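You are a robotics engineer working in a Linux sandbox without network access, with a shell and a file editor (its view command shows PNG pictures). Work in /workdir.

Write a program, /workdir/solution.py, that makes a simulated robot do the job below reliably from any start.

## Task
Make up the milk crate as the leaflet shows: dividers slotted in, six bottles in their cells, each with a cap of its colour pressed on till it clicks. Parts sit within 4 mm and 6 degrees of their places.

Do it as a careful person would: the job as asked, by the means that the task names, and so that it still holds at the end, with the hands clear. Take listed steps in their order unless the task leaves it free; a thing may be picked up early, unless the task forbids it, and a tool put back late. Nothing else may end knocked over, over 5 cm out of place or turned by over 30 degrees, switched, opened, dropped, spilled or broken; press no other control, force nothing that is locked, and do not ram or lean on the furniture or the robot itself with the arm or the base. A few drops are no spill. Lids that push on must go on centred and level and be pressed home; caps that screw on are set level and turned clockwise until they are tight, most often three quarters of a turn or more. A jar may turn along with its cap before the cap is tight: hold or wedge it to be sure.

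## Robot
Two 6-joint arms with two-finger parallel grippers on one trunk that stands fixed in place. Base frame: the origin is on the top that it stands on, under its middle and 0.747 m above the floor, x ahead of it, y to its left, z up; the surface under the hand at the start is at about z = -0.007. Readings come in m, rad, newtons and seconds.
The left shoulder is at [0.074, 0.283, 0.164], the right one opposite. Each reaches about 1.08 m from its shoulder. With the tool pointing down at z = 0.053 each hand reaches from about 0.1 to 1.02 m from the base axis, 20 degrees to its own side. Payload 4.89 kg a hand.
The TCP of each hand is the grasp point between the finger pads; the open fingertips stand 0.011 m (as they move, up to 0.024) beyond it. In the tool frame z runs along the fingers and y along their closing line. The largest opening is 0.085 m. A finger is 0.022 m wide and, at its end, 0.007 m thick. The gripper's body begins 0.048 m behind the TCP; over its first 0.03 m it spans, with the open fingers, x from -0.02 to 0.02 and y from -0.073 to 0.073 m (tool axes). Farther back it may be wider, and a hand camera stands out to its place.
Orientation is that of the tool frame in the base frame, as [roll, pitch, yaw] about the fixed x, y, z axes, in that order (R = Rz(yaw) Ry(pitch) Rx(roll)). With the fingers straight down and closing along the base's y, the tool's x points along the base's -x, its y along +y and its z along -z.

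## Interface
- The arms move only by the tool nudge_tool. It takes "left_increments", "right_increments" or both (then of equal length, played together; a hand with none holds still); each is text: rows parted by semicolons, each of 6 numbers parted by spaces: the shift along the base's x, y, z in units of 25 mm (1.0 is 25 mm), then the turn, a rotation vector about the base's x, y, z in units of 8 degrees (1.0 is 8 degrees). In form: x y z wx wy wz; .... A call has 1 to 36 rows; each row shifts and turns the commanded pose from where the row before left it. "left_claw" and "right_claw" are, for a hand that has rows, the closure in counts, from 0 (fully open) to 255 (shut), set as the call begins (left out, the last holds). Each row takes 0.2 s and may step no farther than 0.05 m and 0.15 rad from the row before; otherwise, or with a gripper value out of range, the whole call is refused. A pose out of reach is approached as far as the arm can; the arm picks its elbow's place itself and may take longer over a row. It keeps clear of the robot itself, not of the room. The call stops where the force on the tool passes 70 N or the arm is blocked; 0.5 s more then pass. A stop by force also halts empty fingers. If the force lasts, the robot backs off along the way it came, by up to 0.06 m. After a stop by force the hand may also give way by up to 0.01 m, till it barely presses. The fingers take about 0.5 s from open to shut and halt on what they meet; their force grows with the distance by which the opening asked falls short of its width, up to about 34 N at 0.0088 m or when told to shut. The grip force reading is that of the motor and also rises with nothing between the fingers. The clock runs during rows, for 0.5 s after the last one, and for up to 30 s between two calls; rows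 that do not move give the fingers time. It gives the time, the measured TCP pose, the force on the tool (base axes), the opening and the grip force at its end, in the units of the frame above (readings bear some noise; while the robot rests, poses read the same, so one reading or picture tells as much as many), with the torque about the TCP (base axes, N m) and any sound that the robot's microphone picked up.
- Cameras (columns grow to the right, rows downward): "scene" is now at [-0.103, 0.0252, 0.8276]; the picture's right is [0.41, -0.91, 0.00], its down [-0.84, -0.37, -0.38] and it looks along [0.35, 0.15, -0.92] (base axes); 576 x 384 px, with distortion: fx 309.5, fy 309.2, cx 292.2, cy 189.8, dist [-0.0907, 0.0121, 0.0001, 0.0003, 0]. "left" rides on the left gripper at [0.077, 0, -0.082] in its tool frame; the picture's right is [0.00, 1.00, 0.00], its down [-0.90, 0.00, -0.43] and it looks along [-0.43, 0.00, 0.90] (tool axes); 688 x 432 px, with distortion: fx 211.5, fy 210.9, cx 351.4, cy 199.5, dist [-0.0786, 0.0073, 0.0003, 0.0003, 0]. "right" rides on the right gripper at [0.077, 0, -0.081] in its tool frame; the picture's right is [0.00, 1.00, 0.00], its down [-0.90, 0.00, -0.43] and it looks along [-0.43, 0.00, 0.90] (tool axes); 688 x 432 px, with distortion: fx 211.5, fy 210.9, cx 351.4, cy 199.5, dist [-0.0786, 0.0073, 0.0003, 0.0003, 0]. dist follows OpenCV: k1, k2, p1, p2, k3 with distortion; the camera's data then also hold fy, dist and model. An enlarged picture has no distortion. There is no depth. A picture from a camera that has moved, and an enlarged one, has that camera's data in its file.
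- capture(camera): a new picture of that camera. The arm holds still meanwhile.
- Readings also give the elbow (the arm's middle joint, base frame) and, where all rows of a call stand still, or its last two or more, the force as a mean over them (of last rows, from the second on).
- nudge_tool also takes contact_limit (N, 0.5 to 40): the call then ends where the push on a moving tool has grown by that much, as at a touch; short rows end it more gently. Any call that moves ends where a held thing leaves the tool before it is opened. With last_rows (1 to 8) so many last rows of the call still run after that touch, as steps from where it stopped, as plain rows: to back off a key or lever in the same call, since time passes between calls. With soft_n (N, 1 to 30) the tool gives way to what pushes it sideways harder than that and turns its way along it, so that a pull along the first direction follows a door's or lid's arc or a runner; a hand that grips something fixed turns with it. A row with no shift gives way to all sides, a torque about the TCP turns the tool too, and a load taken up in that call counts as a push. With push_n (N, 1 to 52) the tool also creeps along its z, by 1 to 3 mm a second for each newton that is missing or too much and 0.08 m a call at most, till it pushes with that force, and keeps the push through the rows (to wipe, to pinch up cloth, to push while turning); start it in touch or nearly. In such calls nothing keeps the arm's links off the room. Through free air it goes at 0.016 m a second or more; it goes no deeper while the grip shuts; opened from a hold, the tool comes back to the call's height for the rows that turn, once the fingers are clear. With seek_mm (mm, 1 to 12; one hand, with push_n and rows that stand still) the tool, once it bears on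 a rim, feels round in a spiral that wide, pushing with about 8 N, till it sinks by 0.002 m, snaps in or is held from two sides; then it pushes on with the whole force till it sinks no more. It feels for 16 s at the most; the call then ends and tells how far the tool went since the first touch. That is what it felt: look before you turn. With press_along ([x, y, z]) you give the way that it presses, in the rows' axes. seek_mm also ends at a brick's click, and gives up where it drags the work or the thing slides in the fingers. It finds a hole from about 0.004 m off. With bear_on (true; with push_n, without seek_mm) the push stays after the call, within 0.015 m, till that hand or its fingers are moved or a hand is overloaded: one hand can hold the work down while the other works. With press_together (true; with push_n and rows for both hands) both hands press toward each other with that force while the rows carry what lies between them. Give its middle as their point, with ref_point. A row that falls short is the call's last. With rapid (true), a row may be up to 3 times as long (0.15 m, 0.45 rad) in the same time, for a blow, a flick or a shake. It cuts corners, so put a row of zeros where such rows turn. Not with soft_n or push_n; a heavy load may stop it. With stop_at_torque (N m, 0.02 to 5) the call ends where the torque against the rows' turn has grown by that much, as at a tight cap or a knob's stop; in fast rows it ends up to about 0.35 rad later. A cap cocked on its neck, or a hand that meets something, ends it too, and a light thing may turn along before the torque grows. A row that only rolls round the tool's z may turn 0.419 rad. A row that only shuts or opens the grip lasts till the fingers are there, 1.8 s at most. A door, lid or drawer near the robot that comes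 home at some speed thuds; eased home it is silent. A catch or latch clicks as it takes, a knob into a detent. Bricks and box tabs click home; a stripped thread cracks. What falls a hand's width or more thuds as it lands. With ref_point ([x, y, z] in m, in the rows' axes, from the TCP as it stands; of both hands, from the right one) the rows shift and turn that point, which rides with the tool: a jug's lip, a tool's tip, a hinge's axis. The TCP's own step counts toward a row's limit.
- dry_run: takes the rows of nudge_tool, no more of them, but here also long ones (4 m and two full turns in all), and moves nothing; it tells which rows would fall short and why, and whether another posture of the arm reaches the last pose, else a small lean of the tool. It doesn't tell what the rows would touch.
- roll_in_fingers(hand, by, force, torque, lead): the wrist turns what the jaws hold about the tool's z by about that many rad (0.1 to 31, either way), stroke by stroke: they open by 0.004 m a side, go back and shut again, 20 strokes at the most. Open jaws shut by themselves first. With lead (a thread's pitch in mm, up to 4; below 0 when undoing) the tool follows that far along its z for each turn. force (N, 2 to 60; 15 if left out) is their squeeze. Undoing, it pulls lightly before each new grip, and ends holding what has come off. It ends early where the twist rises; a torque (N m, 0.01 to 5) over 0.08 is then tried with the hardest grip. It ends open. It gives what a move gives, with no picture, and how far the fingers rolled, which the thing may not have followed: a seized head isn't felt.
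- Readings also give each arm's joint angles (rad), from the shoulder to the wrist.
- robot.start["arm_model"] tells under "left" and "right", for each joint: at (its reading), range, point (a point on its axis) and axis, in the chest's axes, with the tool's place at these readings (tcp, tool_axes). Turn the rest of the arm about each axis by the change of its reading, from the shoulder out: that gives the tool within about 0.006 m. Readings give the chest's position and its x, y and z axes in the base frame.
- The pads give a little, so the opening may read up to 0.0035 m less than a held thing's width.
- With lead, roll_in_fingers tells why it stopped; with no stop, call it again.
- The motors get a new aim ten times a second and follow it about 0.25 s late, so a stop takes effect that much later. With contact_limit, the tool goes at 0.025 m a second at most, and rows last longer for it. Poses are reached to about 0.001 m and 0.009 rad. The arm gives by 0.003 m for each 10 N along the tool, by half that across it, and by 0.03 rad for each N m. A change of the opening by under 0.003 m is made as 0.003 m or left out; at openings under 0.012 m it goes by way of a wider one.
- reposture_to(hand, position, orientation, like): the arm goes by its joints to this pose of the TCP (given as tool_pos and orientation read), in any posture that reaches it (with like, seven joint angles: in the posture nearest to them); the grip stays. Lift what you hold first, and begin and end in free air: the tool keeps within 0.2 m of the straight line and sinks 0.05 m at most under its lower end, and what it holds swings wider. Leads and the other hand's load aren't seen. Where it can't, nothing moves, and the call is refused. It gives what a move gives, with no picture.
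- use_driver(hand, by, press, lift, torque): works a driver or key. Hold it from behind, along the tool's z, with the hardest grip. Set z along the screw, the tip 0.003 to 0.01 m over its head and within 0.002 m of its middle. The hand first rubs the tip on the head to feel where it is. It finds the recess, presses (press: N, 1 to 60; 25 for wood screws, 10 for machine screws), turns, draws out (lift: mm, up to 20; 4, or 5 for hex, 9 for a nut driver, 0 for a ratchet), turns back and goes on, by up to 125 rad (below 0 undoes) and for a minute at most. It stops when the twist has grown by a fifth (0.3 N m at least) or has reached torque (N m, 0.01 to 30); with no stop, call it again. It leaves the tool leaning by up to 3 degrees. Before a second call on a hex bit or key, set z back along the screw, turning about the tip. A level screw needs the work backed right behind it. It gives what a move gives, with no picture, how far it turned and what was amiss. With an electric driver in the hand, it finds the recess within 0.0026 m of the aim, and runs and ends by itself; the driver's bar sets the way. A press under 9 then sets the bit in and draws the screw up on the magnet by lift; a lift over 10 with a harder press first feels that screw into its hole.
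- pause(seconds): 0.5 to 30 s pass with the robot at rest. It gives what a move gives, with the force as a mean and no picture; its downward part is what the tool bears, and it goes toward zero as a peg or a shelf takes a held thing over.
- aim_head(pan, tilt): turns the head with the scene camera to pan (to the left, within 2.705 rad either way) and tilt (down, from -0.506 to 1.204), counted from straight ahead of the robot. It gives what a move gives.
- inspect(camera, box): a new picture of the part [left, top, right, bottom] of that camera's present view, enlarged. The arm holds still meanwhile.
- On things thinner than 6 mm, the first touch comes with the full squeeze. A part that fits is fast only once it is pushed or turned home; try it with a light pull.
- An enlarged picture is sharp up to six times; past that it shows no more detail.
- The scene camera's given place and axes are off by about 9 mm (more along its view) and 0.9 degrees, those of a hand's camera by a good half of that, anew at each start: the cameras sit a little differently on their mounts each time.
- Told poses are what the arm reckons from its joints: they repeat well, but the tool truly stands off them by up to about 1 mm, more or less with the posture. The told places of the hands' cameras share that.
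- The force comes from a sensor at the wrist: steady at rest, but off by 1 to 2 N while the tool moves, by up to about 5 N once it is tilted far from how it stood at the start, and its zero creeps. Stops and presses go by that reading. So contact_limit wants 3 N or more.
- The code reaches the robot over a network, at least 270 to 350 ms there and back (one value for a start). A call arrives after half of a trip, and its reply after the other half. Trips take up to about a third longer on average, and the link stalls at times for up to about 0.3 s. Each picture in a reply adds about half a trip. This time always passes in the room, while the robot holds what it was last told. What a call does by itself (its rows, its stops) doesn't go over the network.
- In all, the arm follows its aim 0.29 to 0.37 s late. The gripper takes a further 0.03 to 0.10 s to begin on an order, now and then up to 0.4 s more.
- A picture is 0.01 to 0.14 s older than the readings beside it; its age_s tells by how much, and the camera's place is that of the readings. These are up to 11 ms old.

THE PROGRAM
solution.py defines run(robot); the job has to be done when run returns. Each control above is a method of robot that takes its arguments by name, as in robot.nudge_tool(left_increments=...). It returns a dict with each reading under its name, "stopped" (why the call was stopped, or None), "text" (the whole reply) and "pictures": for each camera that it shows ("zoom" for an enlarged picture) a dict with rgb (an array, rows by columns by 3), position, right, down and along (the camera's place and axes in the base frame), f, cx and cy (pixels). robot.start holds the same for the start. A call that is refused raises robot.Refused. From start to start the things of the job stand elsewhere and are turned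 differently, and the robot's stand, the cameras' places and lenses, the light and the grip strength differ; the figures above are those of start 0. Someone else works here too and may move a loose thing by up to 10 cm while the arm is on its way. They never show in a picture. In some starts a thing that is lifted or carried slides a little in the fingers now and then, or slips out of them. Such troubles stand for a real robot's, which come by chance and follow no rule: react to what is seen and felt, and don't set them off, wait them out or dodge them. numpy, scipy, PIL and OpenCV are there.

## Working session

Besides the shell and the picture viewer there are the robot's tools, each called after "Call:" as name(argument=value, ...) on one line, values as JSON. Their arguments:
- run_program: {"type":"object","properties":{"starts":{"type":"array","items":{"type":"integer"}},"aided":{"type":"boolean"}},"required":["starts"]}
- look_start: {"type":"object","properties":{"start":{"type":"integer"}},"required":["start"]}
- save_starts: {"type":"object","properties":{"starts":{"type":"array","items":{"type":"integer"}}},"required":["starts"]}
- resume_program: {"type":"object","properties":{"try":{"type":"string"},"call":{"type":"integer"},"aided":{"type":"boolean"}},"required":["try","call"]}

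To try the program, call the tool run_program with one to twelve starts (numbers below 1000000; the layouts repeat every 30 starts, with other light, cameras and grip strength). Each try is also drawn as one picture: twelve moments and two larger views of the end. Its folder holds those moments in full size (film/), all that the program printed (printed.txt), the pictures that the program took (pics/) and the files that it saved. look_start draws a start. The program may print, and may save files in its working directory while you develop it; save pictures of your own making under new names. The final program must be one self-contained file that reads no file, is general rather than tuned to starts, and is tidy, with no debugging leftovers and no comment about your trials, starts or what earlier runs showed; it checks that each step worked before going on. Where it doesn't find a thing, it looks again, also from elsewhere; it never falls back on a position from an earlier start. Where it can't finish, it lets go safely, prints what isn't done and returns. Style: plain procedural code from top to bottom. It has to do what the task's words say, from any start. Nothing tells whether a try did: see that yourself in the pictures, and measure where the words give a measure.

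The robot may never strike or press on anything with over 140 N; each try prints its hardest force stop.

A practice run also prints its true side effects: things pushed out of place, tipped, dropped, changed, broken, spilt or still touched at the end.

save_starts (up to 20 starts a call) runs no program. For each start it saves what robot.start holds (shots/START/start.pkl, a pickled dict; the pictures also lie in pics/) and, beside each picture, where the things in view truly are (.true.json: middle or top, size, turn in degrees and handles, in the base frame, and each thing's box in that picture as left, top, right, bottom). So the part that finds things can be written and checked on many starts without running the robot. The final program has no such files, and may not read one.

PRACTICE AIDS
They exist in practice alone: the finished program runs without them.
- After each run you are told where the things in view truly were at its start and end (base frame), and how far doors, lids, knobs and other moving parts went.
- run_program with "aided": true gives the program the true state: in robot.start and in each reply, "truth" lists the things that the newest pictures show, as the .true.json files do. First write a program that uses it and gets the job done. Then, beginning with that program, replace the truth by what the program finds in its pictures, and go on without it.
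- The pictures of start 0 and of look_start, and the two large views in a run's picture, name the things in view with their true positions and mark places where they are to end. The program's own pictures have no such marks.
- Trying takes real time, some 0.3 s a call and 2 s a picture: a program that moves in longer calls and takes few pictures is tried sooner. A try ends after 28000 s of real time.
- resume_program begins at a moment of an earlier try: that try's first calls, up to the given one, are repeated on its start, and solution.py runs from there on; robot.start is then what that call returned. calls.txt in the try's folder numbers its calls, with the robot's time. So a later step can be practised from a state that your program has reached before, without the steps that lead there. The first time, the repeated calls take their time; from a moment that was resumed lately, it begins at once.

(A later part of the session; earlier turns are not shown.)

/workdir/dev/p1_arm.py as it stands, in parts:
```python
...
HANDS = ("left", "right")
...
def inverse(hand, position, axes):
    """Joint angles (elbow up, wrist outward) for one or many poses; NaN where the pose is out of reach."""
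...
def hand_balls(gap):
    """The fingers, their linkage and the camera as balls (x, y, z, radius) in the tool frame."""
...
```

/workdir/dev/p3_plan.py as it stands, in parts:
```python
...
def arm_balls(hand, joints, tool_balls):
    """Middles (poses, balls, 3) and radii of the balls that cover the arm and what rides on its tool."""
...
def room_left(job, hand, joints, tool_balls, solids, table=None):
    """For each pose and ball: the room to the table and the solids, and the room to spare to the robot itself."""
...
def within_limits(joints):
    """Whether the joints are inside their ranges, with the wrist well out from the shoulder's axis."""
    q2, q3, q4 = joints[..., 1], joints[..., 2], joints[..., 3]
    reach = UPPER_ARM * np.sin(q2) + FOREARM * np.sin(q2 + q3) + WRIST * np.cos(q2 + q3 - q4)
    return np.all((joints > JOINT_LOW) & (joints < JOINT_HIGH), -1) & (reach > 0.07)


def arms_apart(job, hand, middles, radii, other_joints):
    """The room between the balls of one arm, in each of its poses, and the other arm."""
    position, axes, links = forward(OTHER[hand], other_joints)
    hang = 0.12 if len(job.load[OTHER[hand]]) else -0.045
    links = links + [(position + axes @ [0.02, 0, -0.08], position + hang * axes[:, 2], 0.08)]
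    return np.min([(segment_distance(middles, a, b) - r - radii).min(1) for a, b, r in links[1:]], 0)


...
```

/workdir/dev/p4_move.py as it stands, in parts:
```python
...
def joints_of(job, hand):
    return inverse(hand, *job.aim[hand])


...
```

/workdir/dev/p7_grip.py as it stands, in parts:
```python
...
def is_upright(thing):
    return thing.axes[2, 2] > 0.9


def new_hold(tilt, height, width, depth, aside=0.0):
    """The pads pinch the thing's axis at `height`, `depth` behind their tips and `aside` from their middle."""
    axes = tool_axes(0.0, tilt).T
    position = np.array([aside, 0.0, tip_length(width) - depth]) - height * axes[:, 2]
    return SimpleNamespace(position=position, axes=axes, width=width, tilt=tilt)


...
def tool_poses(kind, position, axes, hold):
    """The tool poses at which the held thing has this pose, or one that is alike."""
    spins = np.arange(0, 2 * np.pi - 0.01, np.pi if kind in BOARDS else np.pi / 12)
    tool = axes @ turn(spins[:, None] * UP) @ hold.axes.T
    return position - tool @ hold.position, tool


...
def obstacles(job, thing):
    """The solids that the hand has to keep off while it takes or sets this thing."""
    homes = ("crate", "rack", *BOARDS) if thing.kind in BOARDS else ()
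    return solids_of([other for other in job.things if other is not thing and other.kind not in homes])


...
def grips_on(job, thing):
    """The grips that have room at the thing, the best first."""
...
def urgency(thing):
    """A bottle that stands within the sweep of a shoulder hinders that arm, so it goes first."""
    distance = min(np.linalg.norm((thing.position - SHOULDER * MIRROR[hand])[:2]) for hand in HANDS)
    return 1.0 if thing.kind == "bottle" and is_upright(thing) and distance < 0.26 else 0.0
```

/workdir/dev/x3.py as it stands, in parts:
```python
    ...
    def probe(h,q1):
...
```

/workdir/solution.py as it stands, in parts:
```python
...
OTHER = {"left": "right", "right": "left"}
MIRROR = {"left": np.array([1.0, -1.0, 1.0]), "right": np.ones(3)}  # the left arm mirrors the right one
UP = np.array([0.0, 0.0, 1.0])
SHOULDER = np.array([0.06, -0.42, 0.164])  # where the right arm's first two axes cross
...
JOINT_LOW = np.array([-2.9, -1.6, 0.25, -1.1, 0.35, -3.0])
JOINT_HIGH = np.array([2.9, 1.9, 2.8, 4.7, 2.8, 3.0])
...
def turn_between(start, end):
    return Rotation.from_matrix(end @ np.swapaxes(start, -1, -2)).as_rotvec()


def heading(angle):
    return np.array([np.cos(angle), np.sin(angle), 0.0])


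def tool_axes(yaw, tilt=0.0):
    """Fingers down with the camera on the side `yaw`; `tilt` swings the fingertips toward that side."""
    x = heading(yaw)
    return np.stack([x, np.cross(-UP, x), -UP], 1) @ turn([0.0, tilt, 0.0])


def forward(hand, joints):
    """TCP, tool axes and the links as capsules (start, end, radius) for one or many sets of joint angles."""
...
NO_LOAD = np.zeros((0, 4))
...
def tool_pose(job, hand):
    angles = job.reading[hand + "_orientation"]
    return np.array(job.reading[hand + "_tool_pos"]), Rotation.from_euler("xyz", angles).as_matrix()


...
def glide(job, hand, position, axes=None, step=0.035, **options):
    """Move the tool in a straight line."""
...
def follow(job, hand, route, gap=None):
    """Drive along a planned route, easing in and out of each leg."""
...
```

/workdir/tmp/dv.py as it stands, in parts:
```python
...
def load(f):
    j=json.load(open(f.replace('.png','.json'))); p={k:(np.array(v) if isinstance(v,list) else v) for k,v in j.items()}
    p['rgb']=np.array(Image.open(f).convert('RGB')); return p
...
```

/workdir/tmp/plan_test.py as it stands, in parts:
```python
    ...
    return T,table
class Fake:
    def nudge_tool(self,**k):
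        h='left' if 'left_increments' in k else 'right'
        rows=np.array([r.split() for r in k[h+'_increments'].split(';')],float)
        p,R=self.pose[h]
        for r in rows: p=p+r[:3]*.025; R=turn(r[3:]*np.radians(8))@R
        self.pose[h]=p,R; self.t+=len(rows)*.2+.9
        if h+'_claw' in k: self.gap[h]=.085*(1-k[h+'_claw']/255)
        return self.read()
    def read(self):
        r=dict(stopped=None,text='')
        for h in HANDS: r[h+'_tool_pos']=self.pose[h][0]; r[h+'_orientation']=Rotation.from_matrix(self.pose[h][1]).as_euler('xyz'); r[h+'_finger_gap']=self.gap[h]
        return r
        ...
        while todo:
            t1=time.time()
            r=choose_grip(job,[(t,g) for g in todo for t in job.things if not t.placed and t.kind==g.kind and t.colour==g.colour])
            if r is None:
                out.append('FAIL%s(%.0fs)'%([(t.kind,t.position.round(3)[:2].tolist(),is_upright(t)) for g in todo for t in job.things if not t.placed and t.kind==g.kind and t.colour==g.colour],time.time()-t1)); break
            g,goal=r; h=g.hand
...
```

```bash
cd /workdir && python3 - <<'E'
import pickle
s=pickle.load(open('shots/0/start.pkl','rb'))
for j in s['arm_model']['left']['joints'] if isinstance(s['arm_model']['left'],dict) and 'joints' in s['arm_model']['left'] else [s['arm_model']['left']]: print(j)
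s=open('/workdir/dev/p7_grip.py').read()
s=s.replace("return 1.0 if thing.kind","return 10.0 if thing.kind")
open('/workdir/dev/p7_grip.py','w').write(s)
s=open('/workdir/tmp/plan_test.py').read()
s=s.replace("class Fake:","""import collections
CNT=collections.Counter()
def wrap(name):
    f=globals()[name]
    def g(job,*a,**k):
        r=f(job,*a,**k); bad=r is None or r is False or r is np.False_ or (isinstance(r,list) and not r)
        CNT[(name,a[0] if isinstance(a[0],str) else getattr(a[0],'hand',''),sys._getframe(1).f_code.co_name,not bad)]+=1; return r
    globals()[name]=g
for n in ('find_route','way_aside','shoulder_passes','settings','can_carry','grips_on'): wrap(n)
class Fake:""")
s=s.replace("t1=time.time()\n","t1=time.time(); CNT.clear()\n").replace("            if r is None:\n","            if r is None or time.time()-t1>5: print(dict(CNT))\n            if r is None:\n")
open('/workdir/tmp/plan_test.py','w').write(s)
E
(timeout 570 python3 tmp/plan_test.py 2 4 > tmp/o1.txt 2>&1 & timeout 570 python3 tmp/plan_test.py 21 58 > tmp/o2.txt 2>&1; wait); cat tmp/o1.txt tmp/o2.txt
```

```text
{'at': [-0.09809, 0.11676, 0.0, 1.46049, 1.57725, 1.57062, -0.09861], 'range': [[-2.96706, 2.96706], [-1.65806, 1.95477], [0.0, 0.0], [0.03491, 2.86234], [-1.15192, 4.76475], [-2.96706, 2.96706], [-3.05433, 3.05433]], 'point': [[0.06, 0.42, 0.0], [0.0735, 0.2827, 0.0], [0.0735, 0.2827, 0.0], [0.1099, 0.4179, 0.4221], [0.5, 0.4562, 0.4197], [0.5125, 0.3299, 0.4197], [0.612, 0.3396, 0.3197]], 'axis': [[0.0, 0.0, -1.0], [-0.0979, 0.9952, 0.0], [0.0, 0.0, 0.0], [-0.0979, 0.9952, 0.0], [0.0979, -0.9952, 0.0], [0.9952, 0.0979, 0.0], [0.0, 0.0001, 1.0]], 'slides': [False, False, False, False, False, False, False], 'tcp': [0.612, 0.3396, 0.1776], 'tool_axes': [[-1.0, 0.0006, 0.0],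 [0.0006, 1.0, -0.0001], [0.0, -0.0001, -1.0]]}
{('grips_on', '', 'choose_grip', True): 4, ('shoulder_passes', 'right', 'can_carry', True): 575, ('settings', 'right', 'can_carry', True): 24, ('shoulder_passes', 'right', 'find_route', True): 48, ('find_route', 'right', 'can_carry', True): 48, ('shoulder_passes', 'left', 'find_route', True): 47, ('find_route', 'left', 'way_aside', True): 47, ('shoulder_passes', 'left', 'find_route', False): 253, ('find_route', 'left', 'way_aside', False): 253, ('way_aside', 'right', 'can_carry', False): 23, ('can_carry', 'right', '<genexpr>', False): 23, ('way_aside', 'right', 'can_carry', True): 1, ('can_carry', 'right', '<genexpr>', True): 1}
{('grips_on', '', 'choose_grip', True): 3, ('shoulder_passes', 'right', 'can_carry', True): 2090, ('settings', 'right', 'can_carry', True): 91, ('shoulder_passes', 'right', 'find_route', True): 182, ('find_route', 'right', 'can_carry', True): 180, ('way_aside', 'right', 'can_carry', False): 88, ('can_carry', 'right', '<genexpr>', False): 90, ('shoulder_passes', 'left', 'can_carry', False): 100, ('can_carry', 'left', '<genexpr>', False): 100, ('shoulder_passes', 'left', 'find_route', False): 252, ('find_route', 'left', 'way_aside', False): 252, ('find_route', 'right', 'can_carry', False): 2, ('shoulder_passes', 'left', 'find_route', True): 35, ('find_route', 'left', 'way_aside', True): 35, ('way_aside', 'right', 'can_carry', True): 1, ('can_carry', 'right', '<genexpr>', True): 1}
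{('grips_on', '', 'choose_grip', True): 2, ('shoulder_passes', 'right', 'can_carry', True): 1463, ('settings', 'right', 'can_carry', True): 65, ('shoulder_passes', 'right', 'find_route', True): 130, ('find_route', 'right', 'can_carry', True): 128, ('way_aside', 'right', 'can_carry', False): 62, ('can_carry', 'right', '<genexpr>', False): 64, ('shoulder_passes', 'left', 'can_carry', False): 77, ('can_carry', 'left', '<genexpr>', False): 77, ('shoulder_passes', 'left', 'find_route', False): 15, ('find_route', 'left', 'way_aside', False): 15, ('find_route', 'right', 'can_carry', False): 2, ('way_aside', 'right', 'can_carry', True): 1, ('can_carry', 'right', '<genexpr>', True): 1}
{('grips_on', '', 'choose_grip', True): 1, ('shoulder_passes', 'right', 'can_carry', True): 1436, ('settings', 'right', 'can_carry', True): 64, ('shoulder_passes', 'right', 'find_route', True): 128, ('find_route', 'right', 'can_carry', True): 126, ('way_aside', 'right', 'can_carry', False): 62, ('can_carry', 'right', '<genexpr>', False): 64, ('shoulder_passes', 'left', 'can_carry', False): 77, ('can_carry', 'left', '<genexpr>', False): 77, ('shoulder_passes', 'left', 'find_route', False): 15, ('find_route', 'left', 'way_aside', False): 15, ('find_route', 'right', 'can_carry', False): 2}
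2 R | R R | R R-0.30(7s) R | R-0.30(23s) R-0.30(18s) FAIL[('bottle', [-0.059, 0.251], np.True_)](16s) | R R R R R-0.50 R-0.50 | cpu 71 robot 130
{('grips_on', '', 'choose_grip', False): 1, ('grips_on', '', 'choose_grip', True): 1, ('shoulder_passes', 'right', 'can_carry', True): 2, ('settings', 'right', 'can_carry', False): 2, ('can_carry', 'right', '<genexpr>', False): 2}
4 R | R R | R R FAIL[('bottle', [0.048, 0.546], np.True_), ('bottle', [-0.198, 0.259], np.False_)](0s) | L+0.30 L+0.90 L | L L L L R R-0.25 | cpu 9 robot 152
{('grips_on', '', 'choose_grip', True): 6, ('shoulder_passes', 'right', 'can_carry', True): 2596, ('settings', 'right', 'can_carry', True): 109, ('shoulder_passes', 'right', 'find_route', True): 218, ('find_route', 'right', 'can_carry', True): 218, ('shoulder_passes', 'left', 'find_route', False): 792, ('find_route', 'left', 'way_aside', False): 792, ('shoulder_passes', 'left', 'find_route', True): 164, ('find_route', 'left', 'way_aside', True): 164, ('way_aside', 'right', 'can_carry', False): 108, ('can_carry', 'right', '<genexpr>', False): 108, ('shoulder_passes', 'left', 'can_carry', False): 24, ('can_carry', 'left', '<genexpr>', False): 61, ('shoulder_passes', 'left', 'can_carry', True): 37, ('settings', 'left', 'can_carry', False): 37, ('way_aside', 'right', 'can_carry', True): 1, ('can_carry', 'right', '<genexpr>', True): 1}
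{('grips_on', '', 'choose_grip', True): 4, ('shoulder_passes', 'right', 'can_carry', True): 960, ('settings', 'right', 'can_carry', True): 40, ('shoulder_passes', 'right', 'find_route', True): 80, ('find_route', 'right', 'can_carry', True): 80, ('way_aside', 'right', 'can_carry', False): 39, ('can_carry', 'right', '<genexpr>', False): 39, ('shoulder_passes', 'left', 'find_route', False): 139, ('find_route', 'left', 'way_aside', False): 139, ('shoulder_passes', 'left', 'can_carry', False): 24, ('can_carry', 'left', '<genexpr>', False): 37, ('shoulder_passes', 'left', 'find_route', True): 38, ('find_route', 'left', 'way_aside', True): 38, ('shoulder_passes', 'left', 'can_carry', True): 13, ('settings', 'left', 'can_carry', False): 13, ('way_aside', 'right', 'can_carry', True): 1, ('can_carry', 'right', '<genexpr>', True): 1}
{('grips_on', '', 'choose_grip', True): 2, ('shoulder_passes', 'right', 'can_carry', True): 852, ('settings', 'right', 'can_carry', True): 38, ('shoulder_passes', 'right', 'find_route', True): 76, ('find_route', 'right', 'can_carry', True): 74, ('way_aside', 'right', 'can_carry', False): 35, ('can_carry', 'right', '<genexpr>', False): 37, ('shoulder_passes', 'left', 'can_carry', False): 59, ('can_carry', 'left', '<genexpr>', False): 59, ('find_route', 'right', 'can_carry', False): 2, ('way_aside', 'right', 'can_carry', True): 1, ('can_carry', 'right', '<genexpr>', True): 1}
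{('grips_on', '', 'choose_grip', True): 3, ('shoulder_passes', 'right', 'can_carry', True): 865, ('settings', 'right', 'can_carry', True): 38, ('shoulder_passes', 'right', 'find_route', True): 76, ('find_route', 'right', 'can_carry', True): 76, ('way_aside', 'right', 'can_carry', False): 37, ('can_carry', 'right', '<genexpr>', False): 37, ('shoulder_passes', 'left', 'can_carry', False): 173, ('can_carry', 'left', '<genexpr>', False): 84, ('shoulder_passes', 'left', 'can_carry', True): 25, ('settings', 'left', 'can_carry', True): 25, ('way_aside', 'right', 'can_carry', True): 1, ('can_carry', 'right', '<genexpr>', True): 1}
{('grips_on', '', 'choose_grip', True): 2, ('shoulder_passes', 'right', 'can_carry', True): 837, ('settings', 'right', 'can_carry', True): 37, ('shoulder_passes', 'right', 'find_route', True): 74, ('find_route', 'right', 'can_carry', True): 74, ('way_aside', 'right', 'can_carry', False): 37, ('can_carry', 'right', '<genexpr>', False): 37, ('shoulder_passes', 'left', 'can_carry', False): 133, ('can_carry', 'left', '<genexpr>', False): 84, ('shoulder_passes', 'left', 'can_carry', True): 25, ('settings', 'left', 'can_carry', True): 25}
21 R | R R | R-0.60(34s) R-0.30(10s) R(13s) | R(7s) FAIL[('bottle', [-0.044, 0.268], np.True_), ('bottle', [0.187, 0.487], np.True_)](7s) | R R R R R+0.25 R-0.25 | cpu 77 robot 132
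{('grips_on', '', 'choose_grip', False): 1}
58 R | R R | L!a L L | L L FAIL[('bottle', [0.167, 0.364], np.True_)](0s) | L L L R R R+0.50 | cpu 9 robot 130
```

```bash
cd /workdir && python3 - <<'E'
s=open('/workdir/tmp/plan_test.py').read()
s=s.replace("            if r is None or time.time()-t1>5: print(dict(CNT))\n","            if r is None and os.path.exists('tmp/hook.py'): exec(open('tmp/hook.py').read())\n")
open('/workdir/tmp/plan_test.py','w').write(s)
E
cat > tmp/hook.py <<'E'
print([(t.colour,t.position[:2].round(3).tolist()) for t in T if t.kind=='bottle'])
print({h:joints_of(job,h) for h in HANDS})
for t in job.things:
    if t.kind=='bottle' and not t.placed and is_upright(t):
        gs=grips_on(job,t); print(t.position,len(gs),collections.Counter((g.hand,g.hold.tilt) for g in gs))
        for g in [g for g in gs if g.hand=='right'][:4]:
            q=inverse('right',g.position,g.axes); m,rr,_=arm_balls('right',q,hand_balls(.058))
            print(q,[(round(sw,1),arms_apart(job,'right',m,rr,np.array([sw,le,1.3,1.3+le,1.57,0]))[0].round(3).item()) for sw in (0,-.5,-1,-1.5) for le in (-.45,0.2)])
        if not gs:
            res=[]
            for tilt in np.arange(-1.5,1.51,.15):
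                hold=new_hold(tilt,.135,.036,.012); P,A=tool_poses('bottle',t.position,t.axes,hold)
                for h in HANDS:
                    q=inverse(h,P,A); ok=within_limits(q)
                    if ok.any():
                        room,spare=room_left(job,h,q[ok],hand_balls(.058),obstacles(job,t))
                        i=np.argmax(np.minimum(spare.min(1),room.min(1))); print(h,round(tilt,2),ok.sum(),room[i].min().round(3),spare[i].min().round(3),spare[i].argmin(),q[ok][i])
E
(timeout 570 python3 tmp/plan_test.py 2 4 > tmp/o1.txt 2>&1 & timeout 570 python3 tmp/plan_test.py 21 58 > tmp/o2.txt 2>&1; wait); cat tmp/o1.txt tmp/o2.txt; cat dev/x3.py
```

```text
[('blue', [-0.059, 0.251]), ('blue', [0.102, -0.172]), ('green', [0.213, 0.22]), ('green', [0.057, 0.105]), ('red', [-0.088, -0.045]), ('red', [0.247, 0.112])]
{'left': array([ 0.2   , -0.8   ,  1.5   ,  0.7   ,  1.5708, -0.0044]), 'right': array([ 0.5377, -0.6167,  2.126 ,  1.6942,  1.8084,  0.8995])}
[-0.059  0.251 -0.004] 141 Counter({('right', 0): 20, ('left', 0): 20, ('right', 0.3): 20, ('left', 0.3): 14, ('right', -0.3): 14, ('left', -0.3): 12, ('left', 0.6): 11, ('left', -0.6): 10, ('left', -0.9): 6, ('left', 0.9): 4, ('right', 0.6): 3, ('right', -0.6): 3, ('right', 0.9): 2, ('right', -0.9): 2})
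[1.5484 0.5072 1.4591 1.9662 1.5708 0.955 ] [(0, -0.068), (0, 0.027), (-0.5, -0.014), (-0.5, 0.096), (-1, 0.011), (-1, 0.123), (-1.5, 0.081), (-1.5, 0.14)]
[1.5484 0.5072 1.4591 1.9662 1.5708 0.6932] [(0, -0.068), (0, 0.014), (-0.5, -0.014), (-0.5, 0.089), (-1, 0.011), (-1, 0.123), (-1.5, 0.081), (-1.5, 0.14)]
[1.5484 0.5072 1.4591 1.9662 1.5708 1.2168] [(0, -0.068), (0, 0.038), (-0.5, -0.014), (-0.5, 0.096), (-1, 0.011), (-1, 0.117), (-1.5, 0.081), (-1.5, 0.133)]
[1.5484 0.5072 1.4591 1.9662 1.5708 0.4314] [(0, -0.068), (0, 0.003), (-0.5, -0.014), (-0.5, 0.078), (-1, 0.011), (-1, 0.122), (-1.5, 0.081), (-1.5, 0.14)]
2 R | R R | R R-0.30(7s) R | R-0.30(23s) R-0.30(18s) FAIL[('bottle', [-0.059, 0.251], np.True_)](16s) | R R R R R-0.50 R-0.50 | cpu 71 robot 130
[('blue', [0.427, 0.414]), ('blue', [0.233, 0.306]), ('green', [0.078, 0.165]), ('green', [0.228, 0.438]), ('red', [0.048, 0.546]), ('red', [-0.198, 0.259])]
{'left': array([ 1.2   , -0.8   ,  1.5   ,  0.7   ,  1.5708,  0.0022]), 'right': array([0.9001, 0.2654, 1.3376, 1.603 , 1.5708, 1.5807])}
[ 0.427  0.414 -0.007] 198 Counter({('left', 0): 23, ('left', 0.3): 23, ('left', -0.3): 23, ('left', 0.6): 22, ('left', -0.6): 21, ('left', 0.9): 16, ('left', -0.9): 15, ('right', -0.6): 11, ('right', -0.9): 10, ('right', -0.3): 9, ('right', 0.6): 9, ('right', 0.3): 8, ('right', 0.9): 8})
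[0.9745 0.9496 0.7965 2.0211 1.4495 2.7367] [(0, 0.144), (0, 0.077), (-0.5, 0.13), (-0.5, 0.113), (-1, 0.116), (-1, 0.109), (-1.5, 0.084), (-1.5, 0.084)]
[ 0.9973  0.9453  0.8102  2.0528  1.5304 -0.1311] [(0, 0.135), (0, 0.085), (-0.5, 0.121), (-0.5, 0.096), (-1, 0.112), (-1, 0.092), (-1.5, 0.068), (-1.5, 0.08)]
[1.0209 0.9558 0.7901 2.0428 1.6145 0.1417] [(0, 0.13), (0, 0.089), (-0.5, 0.113), (-0.5, 0.08), (-1, 0.088), (-1, 0.075), (-1.5, 0.051), (-1.5, 0.081)]
[0.9546 0.9695 0.7477 1.9489 1.3785 2.4606] [(0, 0.156), (0, 0.066), (-0.5, 0.14), (-0.5, 0.129), (-1, 0.12), (-1, 0.12), (-1.5, 0.087), (-1.5, 0.087)]
[ 0.228  0.438 -0.007] 71 Counter({('left', 0.6): 11, ('left', 0.3): 9, ('left', -0.3): 9, ('left', -0.6): 9, ('left', 0.9): 8, ('left', -0.9): 8, ('right', 0.9): 4, ('right', -0.9): 4, ('right', 0.6): 3, ('right', -0.6): 3, ('right', -0.3): 2, ('right', 0.3): 1})
[1.1368 0.9669 0.7036 1.7089 1.2732 1.7011] [(0, 0.074), (0, 0.05), (-0.5, 0.042), (-0.5, -0.007), (-1, -0.017), (-1, -0.02), (-1.5, -0.064), (-1.5, -0.064)]
[ 1.1368  0.9669  0.7036  1.7089  1.2732 -1.4405] [(0, 0.074), (0, 0.05), (-0.5, 0.042), (-0.5, -0.007), (-1, -0.017), (-1, -0.02), (-1.5, -0.064), (-1.5, -0.064)]
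[ 1.137   1.0445  0.5342  1.5365  1.2737 -1.7142] [(0, 0.087), (0, 0.06), (-0.5, 0.052), (-0.5, -0.003), (-1, -0.013), (-1, -0.015), (-1.5, -0.06), (-1.5, -0.06)]
[1.0633 0.8494 1.0543 2.1111 1.0036 1.9442] [(0, 0.071), (0, 0.071), (-0.5, 0.039), (-0.5, 0.039), (-1, -0.025), (-1, -0.025), (-1.5, -0.062), (-1.5, -0.062)]
[ 0.048  0.546 -0.007] 0 Counter()
left -1.5 1 -0.023 -0.044 73 [-0.7886 -0.0523  2.6938  1.2445  2.7202  2.9827]
right -1.5 6 -0.077 -0.107 61 [1.6056 1.3867 0.7062 3.5739 2.232  0.0552]
left -1.35 6 -0.003 -0.004 62 [-1.2585  0.0243  2.461   1.2388  2.3838  2.9021]
right -1.35 7 -0.055 -0.089 29 [1.6566 1.4213 0.5055 3.1166 2.5118 0.313 ]
left -1.2 9 -0.008 -0.005 62 [-1.2888 -0.1325  2.4981  1.3373  2.3637  2.7359]
right -1.2 9 0.023 -0.075 73 [ 1.1899  1.2887  0.4325  1.6843  0.3711 -1.6104]
left -1.05 9 0.023 -0.001 62 [-2.274  -0.0959  2.3486  1.2206  1.8166  2.9972]
right -1.05 10 0.024 -0.075 73 [ 1.2082  1.2816  0.3702  1.6586  0.5208 -1.563 ]
left -0.9 10 0.001 0.005 62 [-2.1287 -0.2275  2.3841  1.2971  1.8814  2.884 ]
right -0.9 10 0.013 -0.076 74 [ 1.2319  1.3014  0.2567  1.5928  0.6713 -1.5264]
left -0.75 10 0.007 0.002 62 [-2.1659 -0.3772  2.4284  1.3504  1.8641  2.8114]
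right -0.75 8 -0.04 -0.085 61 [1.5851 1.1489 0.6129 2.2843 2.1363 0.7494]
left -0.6 11 0.014 -0.002 62 [-2.2189 -0.5382  2.4743  1.3933  1.8403  2.7259]
right -0.6 8 -0.046 -0.082 61 [1.5585 1.1738 0.4765 2.0624 2.0202 0.7824]
left -0.45 10 0.008 -0.016 72 [-2.1776 -0.7226  2.5307  1.4574  1.8588  2.4814]
right -0.45 6 -0.027 -0.075 43 [ 1.3532  1.1311  0.4843  1.9077  1.2236 -0.8467]
left -0.3 9 0.021 -0.036 72 [-2.3233 -0.9261  2.5719  1.446   1.7961  2.307 ]
right -0.3 2 -0.065 -0.11 43 [ 1.4422  1.1896  0.3339  1.8235  1.5637 -0.0228]
left -0.15 6 0.018 -0.07 72 [-2.5408 -1.2028  2.6063  1.3684  1.7167  1.8076]
left 0.15 6 0.018 -0.07 59 [-2.5408 -1.2028  2.6063  1.3684  1.7167 -1.334 ]
left 0.3 9 0.021 -0.036 59 [-2.3233 -0.9261  2.5719  1.446   1.7961 -0.8346]
right 0.3 1 -0.057 -0.06 42 [1.4203 1.1894 0.3311 1.8072 1.4812 2.847 ]
left 0.45 10 0.008 -0.016 59 [-2.1776 -0.7226  2.5307  1.4574  1.8588 -0.6602]
right 0.45 5 -0.049 -0.07 42 [ 1.4748  1.0796  0.6202  2.1354  1.6873 -2.8969]
left 0.6 13 0.014 -0.002 51 [-2.2189 -0.5382  2.4743  1.3933  1.8403 -0.4156]
right 0.6 7 -0.046 -0.082 74 [ 1.5585  1.1738  0.4765  2.0624  2.0202 -2.3592]
left 0.75 13 0.007 0.002 51 [-2.1659 -0.3772  2.4284  1.3504  1.8641 -0.3302]
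right 0.75 7 -0.04 -0.085 74 [ 1.5851  1.1489  0.6129  2.2843  2.1363 -2.3922]
left 0.9 14 0.001 0.005 51 [-2.1287 -0.2275  2.3841  1.2971  1.8814 -0.2576]
right 0.9 9 0.013 -0.076 61 [1.2319 1.3014 0.2567 1.5928 0.6713 1.6152]
left 1.05 14 0.023 -0.001 51 [-2.274  -0.0959  2.3486  1.2206  1.8166 -0.1444]
right 1.05 9 0.024 -0.075 60 [1.2082 1.2816 0.3702 1.6586 0.5208 1.5786]
left 1.2 16 0.02 0.001 51 [-2.2601  0.0396  2.3126  1.1649  1.8224 -0.1001]
right 1.2 7 0.023 -0.075 60 [1.1899 1.2887 0.4325 1.6843 0.3711 1.5312]
left 1.35 16 0.019 0.002 51 [-2.2515  0.1697  2.2804  1.1077  1.8261 -0.0586]
right 1.35 4 -0.055 -0.089 29 [ 1.6566  1.4213  0.5055  3.1166  2.5118 -2.8285]
left 1.5 15 0.019 0.003 51 [-2.2474  0.2953  2.2527  1.0504  1.8279 -0.0186]
4 R | R R | R R FAIL[('bottle', [0.048, 0.546], np.True_), ('bottle', [-0.198, 0.259], np.False_)](1s) | L+0.30 L+0.90 L | L L L L R R-0.25 | cpu 11 robot 152
[('blue', [0.154, 0.005]), ('blue', [-0.044, 0.268]), ('green', [0.225, 0.367]), ('red', [0.073, 0.085]), ('red', [0.215, 0.289]), ('green', [0.187, 0.487])]
{'left': array([ 0.    , -0.45  ,  0.9   ,  0.45  ,  1.5708, -0.0042]), 'right': array([ 0.8549, -0.0466,  1.6711,  1.6245,  1.5708, -1.6584])}
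[-0.044  0.268 -0.001] 96 Counter({('right', 0): 13, ('left', 0.3): 13, ('left', 0.6): 12, ('right', -0.3): 9, ('right', 0.3): 9, ('left', -0.3): 9, ('left', -0.6): 9, ('left', -0.9): 8, ('left', 0.9): 6, ('left', 0): 2, ('right', -0.9): 2, ('right', 0.9): 2, ('right', -0.6): 1, ('right', 0.6): 1})
[ 1.527   0.5367  1.404   1.9408  1.5708 -1.7891] [(0, -0.086), (0, -0.033), (-0.5, -0.023), (-0.5, 0.033), (-1, -0.005), (-1, 0.067), (-1.5, 0.063), (-1.5, 0.085)]
[ 1.527   0.5367  1.404   1.9408  1.5708 -1.5273] [(0, -0.086), (0, -0.028), (-0.5, -0.023), (-0.5, 0.039), (-1, -0.005), (-1, 0.077), (-1.5, 0.063), (-1.5, 0.093)]
[ 1.527   0.5367  1.404   1.9408  1.5708 -0.4801] [(0, -0.086), (0, -0.016), (-0.5, -0.023), (-0.5, 0.042), (-1, -0.005), (-1, 0.067), (-1.5, 0.063), (-1.5, 0.086)]
[ 1.527   0.5367  1.404   1.9408  1.5708 -0.2183] [(0, -0.086), (0, -0.018), (-0.5, -0.023), (-0.5, 0.042), (-1, -0.005), (-1, 0.073), (-1.5, 0.063), (-1.5, 0.091)]
[ 0.187  0.487 -0.001] 25 Counter({('left', -0.9): 7, ('left', 0.6): 6, ('left', -0.6): 6, ('left', 0.9): 6})
21 R | R R | R-0.60(33s) R-0.30(10s) R(12s) | R(7s) FAIL[('bottle', [-0.044, 0.268], np.True_), ('bottle', [0.187, 0.487], np.True_)](7s) | R R R R R+0.25 R-0.25 | cpu 76 robot 132
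[('blue', [0.133, 0.157]), ('blue', [0.373, 0.105]), ('green', [0.167, 0.364]), ('green', [0.305, 0.335]), ('red', [0.209, 0.17]), ('red', [0.4, 0.2])]
{'left': array([ 0.8973,  0.0978,  1.5406,  1.6384,  1.5708, -0.4292]), 'right': array([-0.2   , -0.45  ,  1.75  ,  1.3   ,  1.5708, -0.9769])}
[ 0.167  0.364 -0.008] 0 Counter()
left -1.5 1 0.03 -0.062 77 [ 1.496  -0.1365  2.7678  1.2584  2.7735  2.9567]
right -1.5 7 -0.033 -0.028 62 [ 0.9756  1.0311  1.5719  4.0366  0.5434 -0.1177]
left -1.35 6 0.058 0.001 62 [0.5325 0.1272 2.3416 1.1638 2.1562 2.9922]
right -1.35 9 0.058 -0.013 45 [ 0.9457  0.9373  1.0425  1.098   0.3517 -2.4834]
left -1.2 9 0.076 0.008 62 [0.3496 0.0186 2.3435 1.2132 2.0551 2.9356]
right -1.2 14 0.056 -0.014 62 [ 0.9482  0.7738  1.4758  2.2195  0.371  -1.6031]
left -1.05 10 0.095 0.007 62 [ 0.323  -0.1207  2.3824  1.2831  2.0411  2.8457]
right -1.05 14 0.086 -0.014 62 [ 0.9715  0.7378  1.4517  2.2097  0.5209 -1.5476]
left -0.9 11 0.1 0.005 62 [ 0.2841 -0.2663  2.424   1.3488  2.0207  2.7483]
right -0.9 15 0.1 -0.015 62 [ 1.0016  0.71    1.4171  2.1795  0.6719 -1.5038]
left -0.75 11 0.1 0.003 62 [ 0.2288 -0.4203  2.4676  1.4069  1.9924  2.6394]
right -0.75 16 0.1 -0.015 62 [ 1.0377  0.6924  1.3725  2.1371  0.8236 -1.4647]
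left -0.6 11 0.1 -0.007 72 [ 0.0182 -0.5644  2.4936  1.4131  1.8917  2.6343]
right -0.6 17 0.1 -0.015 62 [ 1.0787  0.6859  1.3186  2.0854  0.9756 -1.4272]
left -0.45 12 0.1 -0.023 72 [-0.0766 -0.7464  2.5378  1.4341  1.8505  2.5049]
right -0.45 19 0.091 -0.015 62 [ 1.1233  0.6911  1.2559  2.0255  1.1272 -1.3898]
left -0.3 10 0.1 -0.044 72 [-0.2247 -0.9567  2.577   1.4157  1.7918  2.3288]
right -0.3 23 0.079 -0.015 62 [ 1.1701  0.708   1.185   1.9574  1.2776 -1.3511]
left -0.15 6 0.1 -0.079 72 [-0.4538 -1.245   2.6069  1.3254  1.7163  1.8177]
right -0.15 23 0.064 -0.02 42 [ 1.2178  0.7363  1.1059  1.8808  1.4258 -1.3101]
right -0.0 23 0.048 -0.035 42 [ 1.265   0.7757  1.0187  1.7944  1.5708 -1.0039]
left 0.15 6 0.1 -0.079 59 [-0.4538 -1.245   2.6069  1.3254  1.7163 -1.3238]
right 0.15 23 0.052 -0.047 43 [1.2227 0.8086 0.9478 1.681  1.4409 1.0433]
left 0.3 10 0.1 -0.044 59 [-0.2247 -0.9567  2.577   1.4157  1.7918 -0.8128]
right 0.3 23 0.057 -0.036 43 [1.183  0.8521 0.8681 1.5568 1.3181 0.9877]
left 0.45 14 0.1 -0.023 59 [-0.0766 -0.7464  2.5378  1.4341  1.8505 -0.6367]
right 0.45 18 0.076 -0.026 43 [1.1304 0.8208 0.9606 1.6159 1.1504 1.1822]
left 0.6 14 0.1 -0.007 59 [ 0.0182 -0.5644  2.4936  1.4131  1.8917 -0.5073]
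right 0.6 16 0.1 -0.015 51 [1.0787 0.6859 1.3186 2.0854 0.9756 1.7144]
left 0.75 15 0.1 0.003 51 [ 0.2288 -0.4203  2.4676  1.4069  1.9924 -0.5022]
right 0.75 15 0.1 -0.015 51 [1.0377 0.6924 1.3725 2.1371 0.8236 1.6769]
left 0.9 17 0.1 0.005 51 [ 0.2841 -0.2663  2.424   1.3488  2.0207 -0.3933]
right 0.9 14 0.1 -0.015 51 [1.0016 0.71   1.4171 2.1795 0.6719 1.6378]
left 1.05 17 0.1 0.007 51 [ 0.323  -0.1207  2.3824  1.2831  2.0411 -0.2959]
right 1.05 13 0.086 -0.014 51 [0.9715 0.7378 1.4517 2.2097 0.5209 1.594 ]
left 1.2 18 0.1 0.008 51 [ 0.3496  0.0186  2.3435  1.2132  2.0551 -0.206 ]
right 1.2 12 0.056 -0.014 51 [0.9482 0.7738 1.4758 2.2195 0.371  1.5385]
left 1.35 17 0.1 0.009 51 [ 0.3661  0.1529  2.3082  1.1415  2.064  -0.1209]
right 1.35 6 0.1 -0.013 68 [0.9457 0.9373 1.0425 1.098  0.3517 0.6582]
left 1.5 18 0.1 0.01 51 [ 0.3739  0.2829  2.2768  1.0695  2.0682 -0.0385]
right 1.5 1 -0.048 -0.092 56 [ 1.5533  1.1648  1.2223  3.7976  2.6827 -2.9976]
58 R | R R | L!a L L | L L FAIL[('bottle', [0.167, 0.364], np.True_)](0s) | L L L R R R+0.50 | cpu 9 robot 130
def run(robot):
    S['robot']=robot; S['r']=robot.start
    rng=np.random.default_rng(0); log=[]
    def Q(h): return np.delete(S['r'][h+'_joint angles'],2)
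    def probe(h,q1):
        q0=Q(h); n=30
        qs=q0+np.linspace(0,1,n+1)[:,None]*(q1-q0)
        p,R,_=forward(h,qs)
        rr=np.c_[np.diff(p,axis=0)/0.025,turn_between(R[:-1],R[1:])/np.radians(8)]
        t=time.time()
        try: r=robot.dry_run(**{h+'_increments':';'.join(' '.join('%.5f'%v for v in x) for x in rr)})
        except robot.Refused as e: print(e); return
        log.append((h,qs,Q(OTHER[h]),r['text'],time.time()-t))
    def batch(h,lo,hi,N):
        k=0
        while k<N:
            p=rng.uniform(lo,hi)*MIRROR[h]; q=inverse(h,p,tool_axes(rng.uniform(-np.pi,np.pi),rng.choice([0,0,-0.5,0.5,-0.9])))
            if not np.all((q>JOINT_LOW)&(q<JOINT_HIGH)): continue
            probe(h,q); k+=1
    go('left',[0.35,0.5,0.42],down(np.pi)); go('right',[0.35,-0.2,0.35],down(np.pi))
    batch('right',[-0.15,-0.2,0.02],[0.12,0.1,0.3],70)
    batch('right',[-0.05,-0.6,0.02],[0.3,-0.2,0.2],70)
    batch('right',[0.1,0.15,0.02],[0.45,0.5,0.4],50)
    go('right',[0.35,-0.45,0.45],down(np.pi)); go('left',[0.35,0.2,0.35],down(np.pi))
    batch('left',[-0.15,-0.2,0.02],[0.12,0.1,0.3],70)
    batch('left',[-0.05,-0.6,0.02],[0.3,-0.2,0.2],50)
    batch('left',[0.0,0.15,0.02],[0.45,0.5,0.4],50)
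    pickle.dump(log,open('probe.pkl','wb'))
    print('\n'*3000)
```

```bash
cd /workdir && ls runs/*/probe.pkl; python3 - <<'E'
import pickle,glob,collections,re
log=pickle.load(open(glob.glob('runs/*/probe.pkl')[0],'rb'))
c=collections.defaultdict(list)
for h,qs,qo,t,dt in log: c[re.sub(r'-?[\d.]+','N',t)[:400]].append(t)
for k,v in sorted(c.items(),key=lambda kv:-len(kv[1]))[:8]: print(len(v),v[0][:700]); print()
print(sum(l[4] for l in log)/len(log))
E
```

```text
runs/006_start3/probe.pkl
171 every row is in reach

7 right hand would fall short: row 24, 25, 26, 27, 28, 29, 30 (row 24: the arm would meet the robot's body; short by 0.013 m and 0.052 rad; no clear posture reaches the last pose from here)

7 right hand would fall short: row 29, 30 (row 29: the arm would meet the robot's body; short by 0.019 m and 0.087 rad; no clear posture reaches the last pose from here; it does with the tool turned by [-0.367, -0.227, 0.297] rad about the base axes)

7 left hand would fall short: row 27, 28, 29, 30 (row 27: the arm would meet the robot's body; short by 0.021 m and 0.07 rad; no clear posture reaches the last pose from here; it does with the tool turned by [0.489, 0.087, -0.175] rad about the base axes)

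7 left hand would fall short: row 28, 29, 30 (row 28: the arm would meet the robot's body; short by 0.014 m and 0.035 rad; no clear posture reaches the last pose from here; it does with the tool turned by [0.122, -0.192, -0.122] rad about the base axes)

6 left hand would fall short: row 26, 27, 28, 29, 30 (row 26: the arm would meet the other arm; short by 0.014 m and 0.087 rad; no clear posture reaches the last pose from here)

5 right hand would fall short: row 27, 28, 29, 30 (row 27: the arm would meet the robot's body; short by 0.003 m and 0.017 rad; no clear posture reaches the last pose from here)

4 right hand would fall short: row 25, 26, 27, 28, 29, 30 (row 25: the arm would meet the robot's body; short by 0.021 m and 0.07 rad; no clear posture reaches the last pose from here; it does with the tool turned by [0.489, -0.209, 0.0] rad about the base axes)

0.27832177811198766
```

```bash
cd /workdir && cat > dev/x5.py <<'E'
import pickle,time
def run(robot):
    job=SimpleNamespace(robot=robot,reading=robot.start,heard='',table=-0.005,things=[],load={h:NO_LOAD for h in HANDS})
    job.aim={h:tool_pose(job,h) for h in HANDS}
    rng=np.random.default_rng(int(abs(job.aim['left'][0].sum())*1e6)); log=[]
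    gap=rng.choice([0.058,0.058,0.04,0.085])
    for h in HANDS:
        p=job.aim[h][0].copy(); p[2]=0.38; glide(job,h,p,step=0.045)
        q=joints_of(job,h); g=np.array([q[0],-0.2,1.33,1.13,np.pi/2,0.0])
        follow(job,h,np.array([q,g]),gap)
    t0=time.time()
    while time.time()-t0<200:
        h=HANDS[rng.integers(2)]; what=rng.choice(['own','own','other','other','mast'])
        c={'own':SHOULDER*MIRROR[h],'other':SHOULDER*MIRROR[OTHER[h]],'mast':np.zeros(3)}[what]*[1,1,0]
        for _ in range(200):
            d=heading(rng.uniform(-np.pi,np.pi)); z=rng.choice([0.02,0.13,0.13,0.2])
            R=tool_axes(rng.uniform(-np.pi,np.pi),rng.choice([0,.3,-.3,.6,-.6,.9,-.9,1.2,-1.2]) if z>0.1 else rng.uniform(-.8,.8))
            r=np.arange(0.4,0.0,-0.003); P=c+r[:,None]*d+z*UP
            q=inverse(h,P,np.array([R]*len(r))); ok=np.all((q>JOINT_LOW)&(q<JOINT_HIGH),1)
            q[~ok]=0
            m,rr,links=arm_balls(h,q,hand_balls(gap))
            room,spare=room_left(job,h,q,hand_balls(gap),[],table=-1)
            s=np.min([room.min(1)-0.03,spare.min(1),arms_apart(job,h,m,rr,joints_of(job,OTHER[h]))-0.055],0)
            bad=np.flatnonzero(ok&(s<0.012))
            if not len(bad): continue
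            i=bad[0]
            if i<3 or i+22>len(r) or not ok[i-1:i+16].all(): continue
            q0=joints_of(job,h); pre=np.linspace(q0,q[i],15)
            m,rr,_=arm_balls(h,pre,hand_balls(gap)); room,spare=room_left(job,h,pre,hand_balls(gap),[],table=-1)
            if min(room.min()-0.03,spare.min(),arms_apart(job,h,m,rr,joints_of(job,OTHER[h])).min()-0.055)<0.005: continue
            n=int(np.cumprod(ok[i+1:i+22]).sum())
            qs=np.r_[pre,q[i+1:i+1+n]]
            p,Rs,_=forward(h,qs)
            rows=np.c_[np.diff(p,axis=0)/0.025,turn_between(Rs[:-1],Rs[1:])/np.radians(8)]
            try: res=robot.dry_run(**{h+'_increments':';'.join(' '.join('%.5f'%v for v in x) for x in rows)})
            except robot.Refused as e: print(e); break
            log.append((h,what,gap,qs,joints_of(job,OTHER[h]),res['text'])); break
    pickle.dump(log,open('probe2.pkl','wb'))
    print(len(log)); print('\n'*3000)
E
cat dev/p[0-4]*.py dev/x5.py > solution.py
```

```text
(no output)
```

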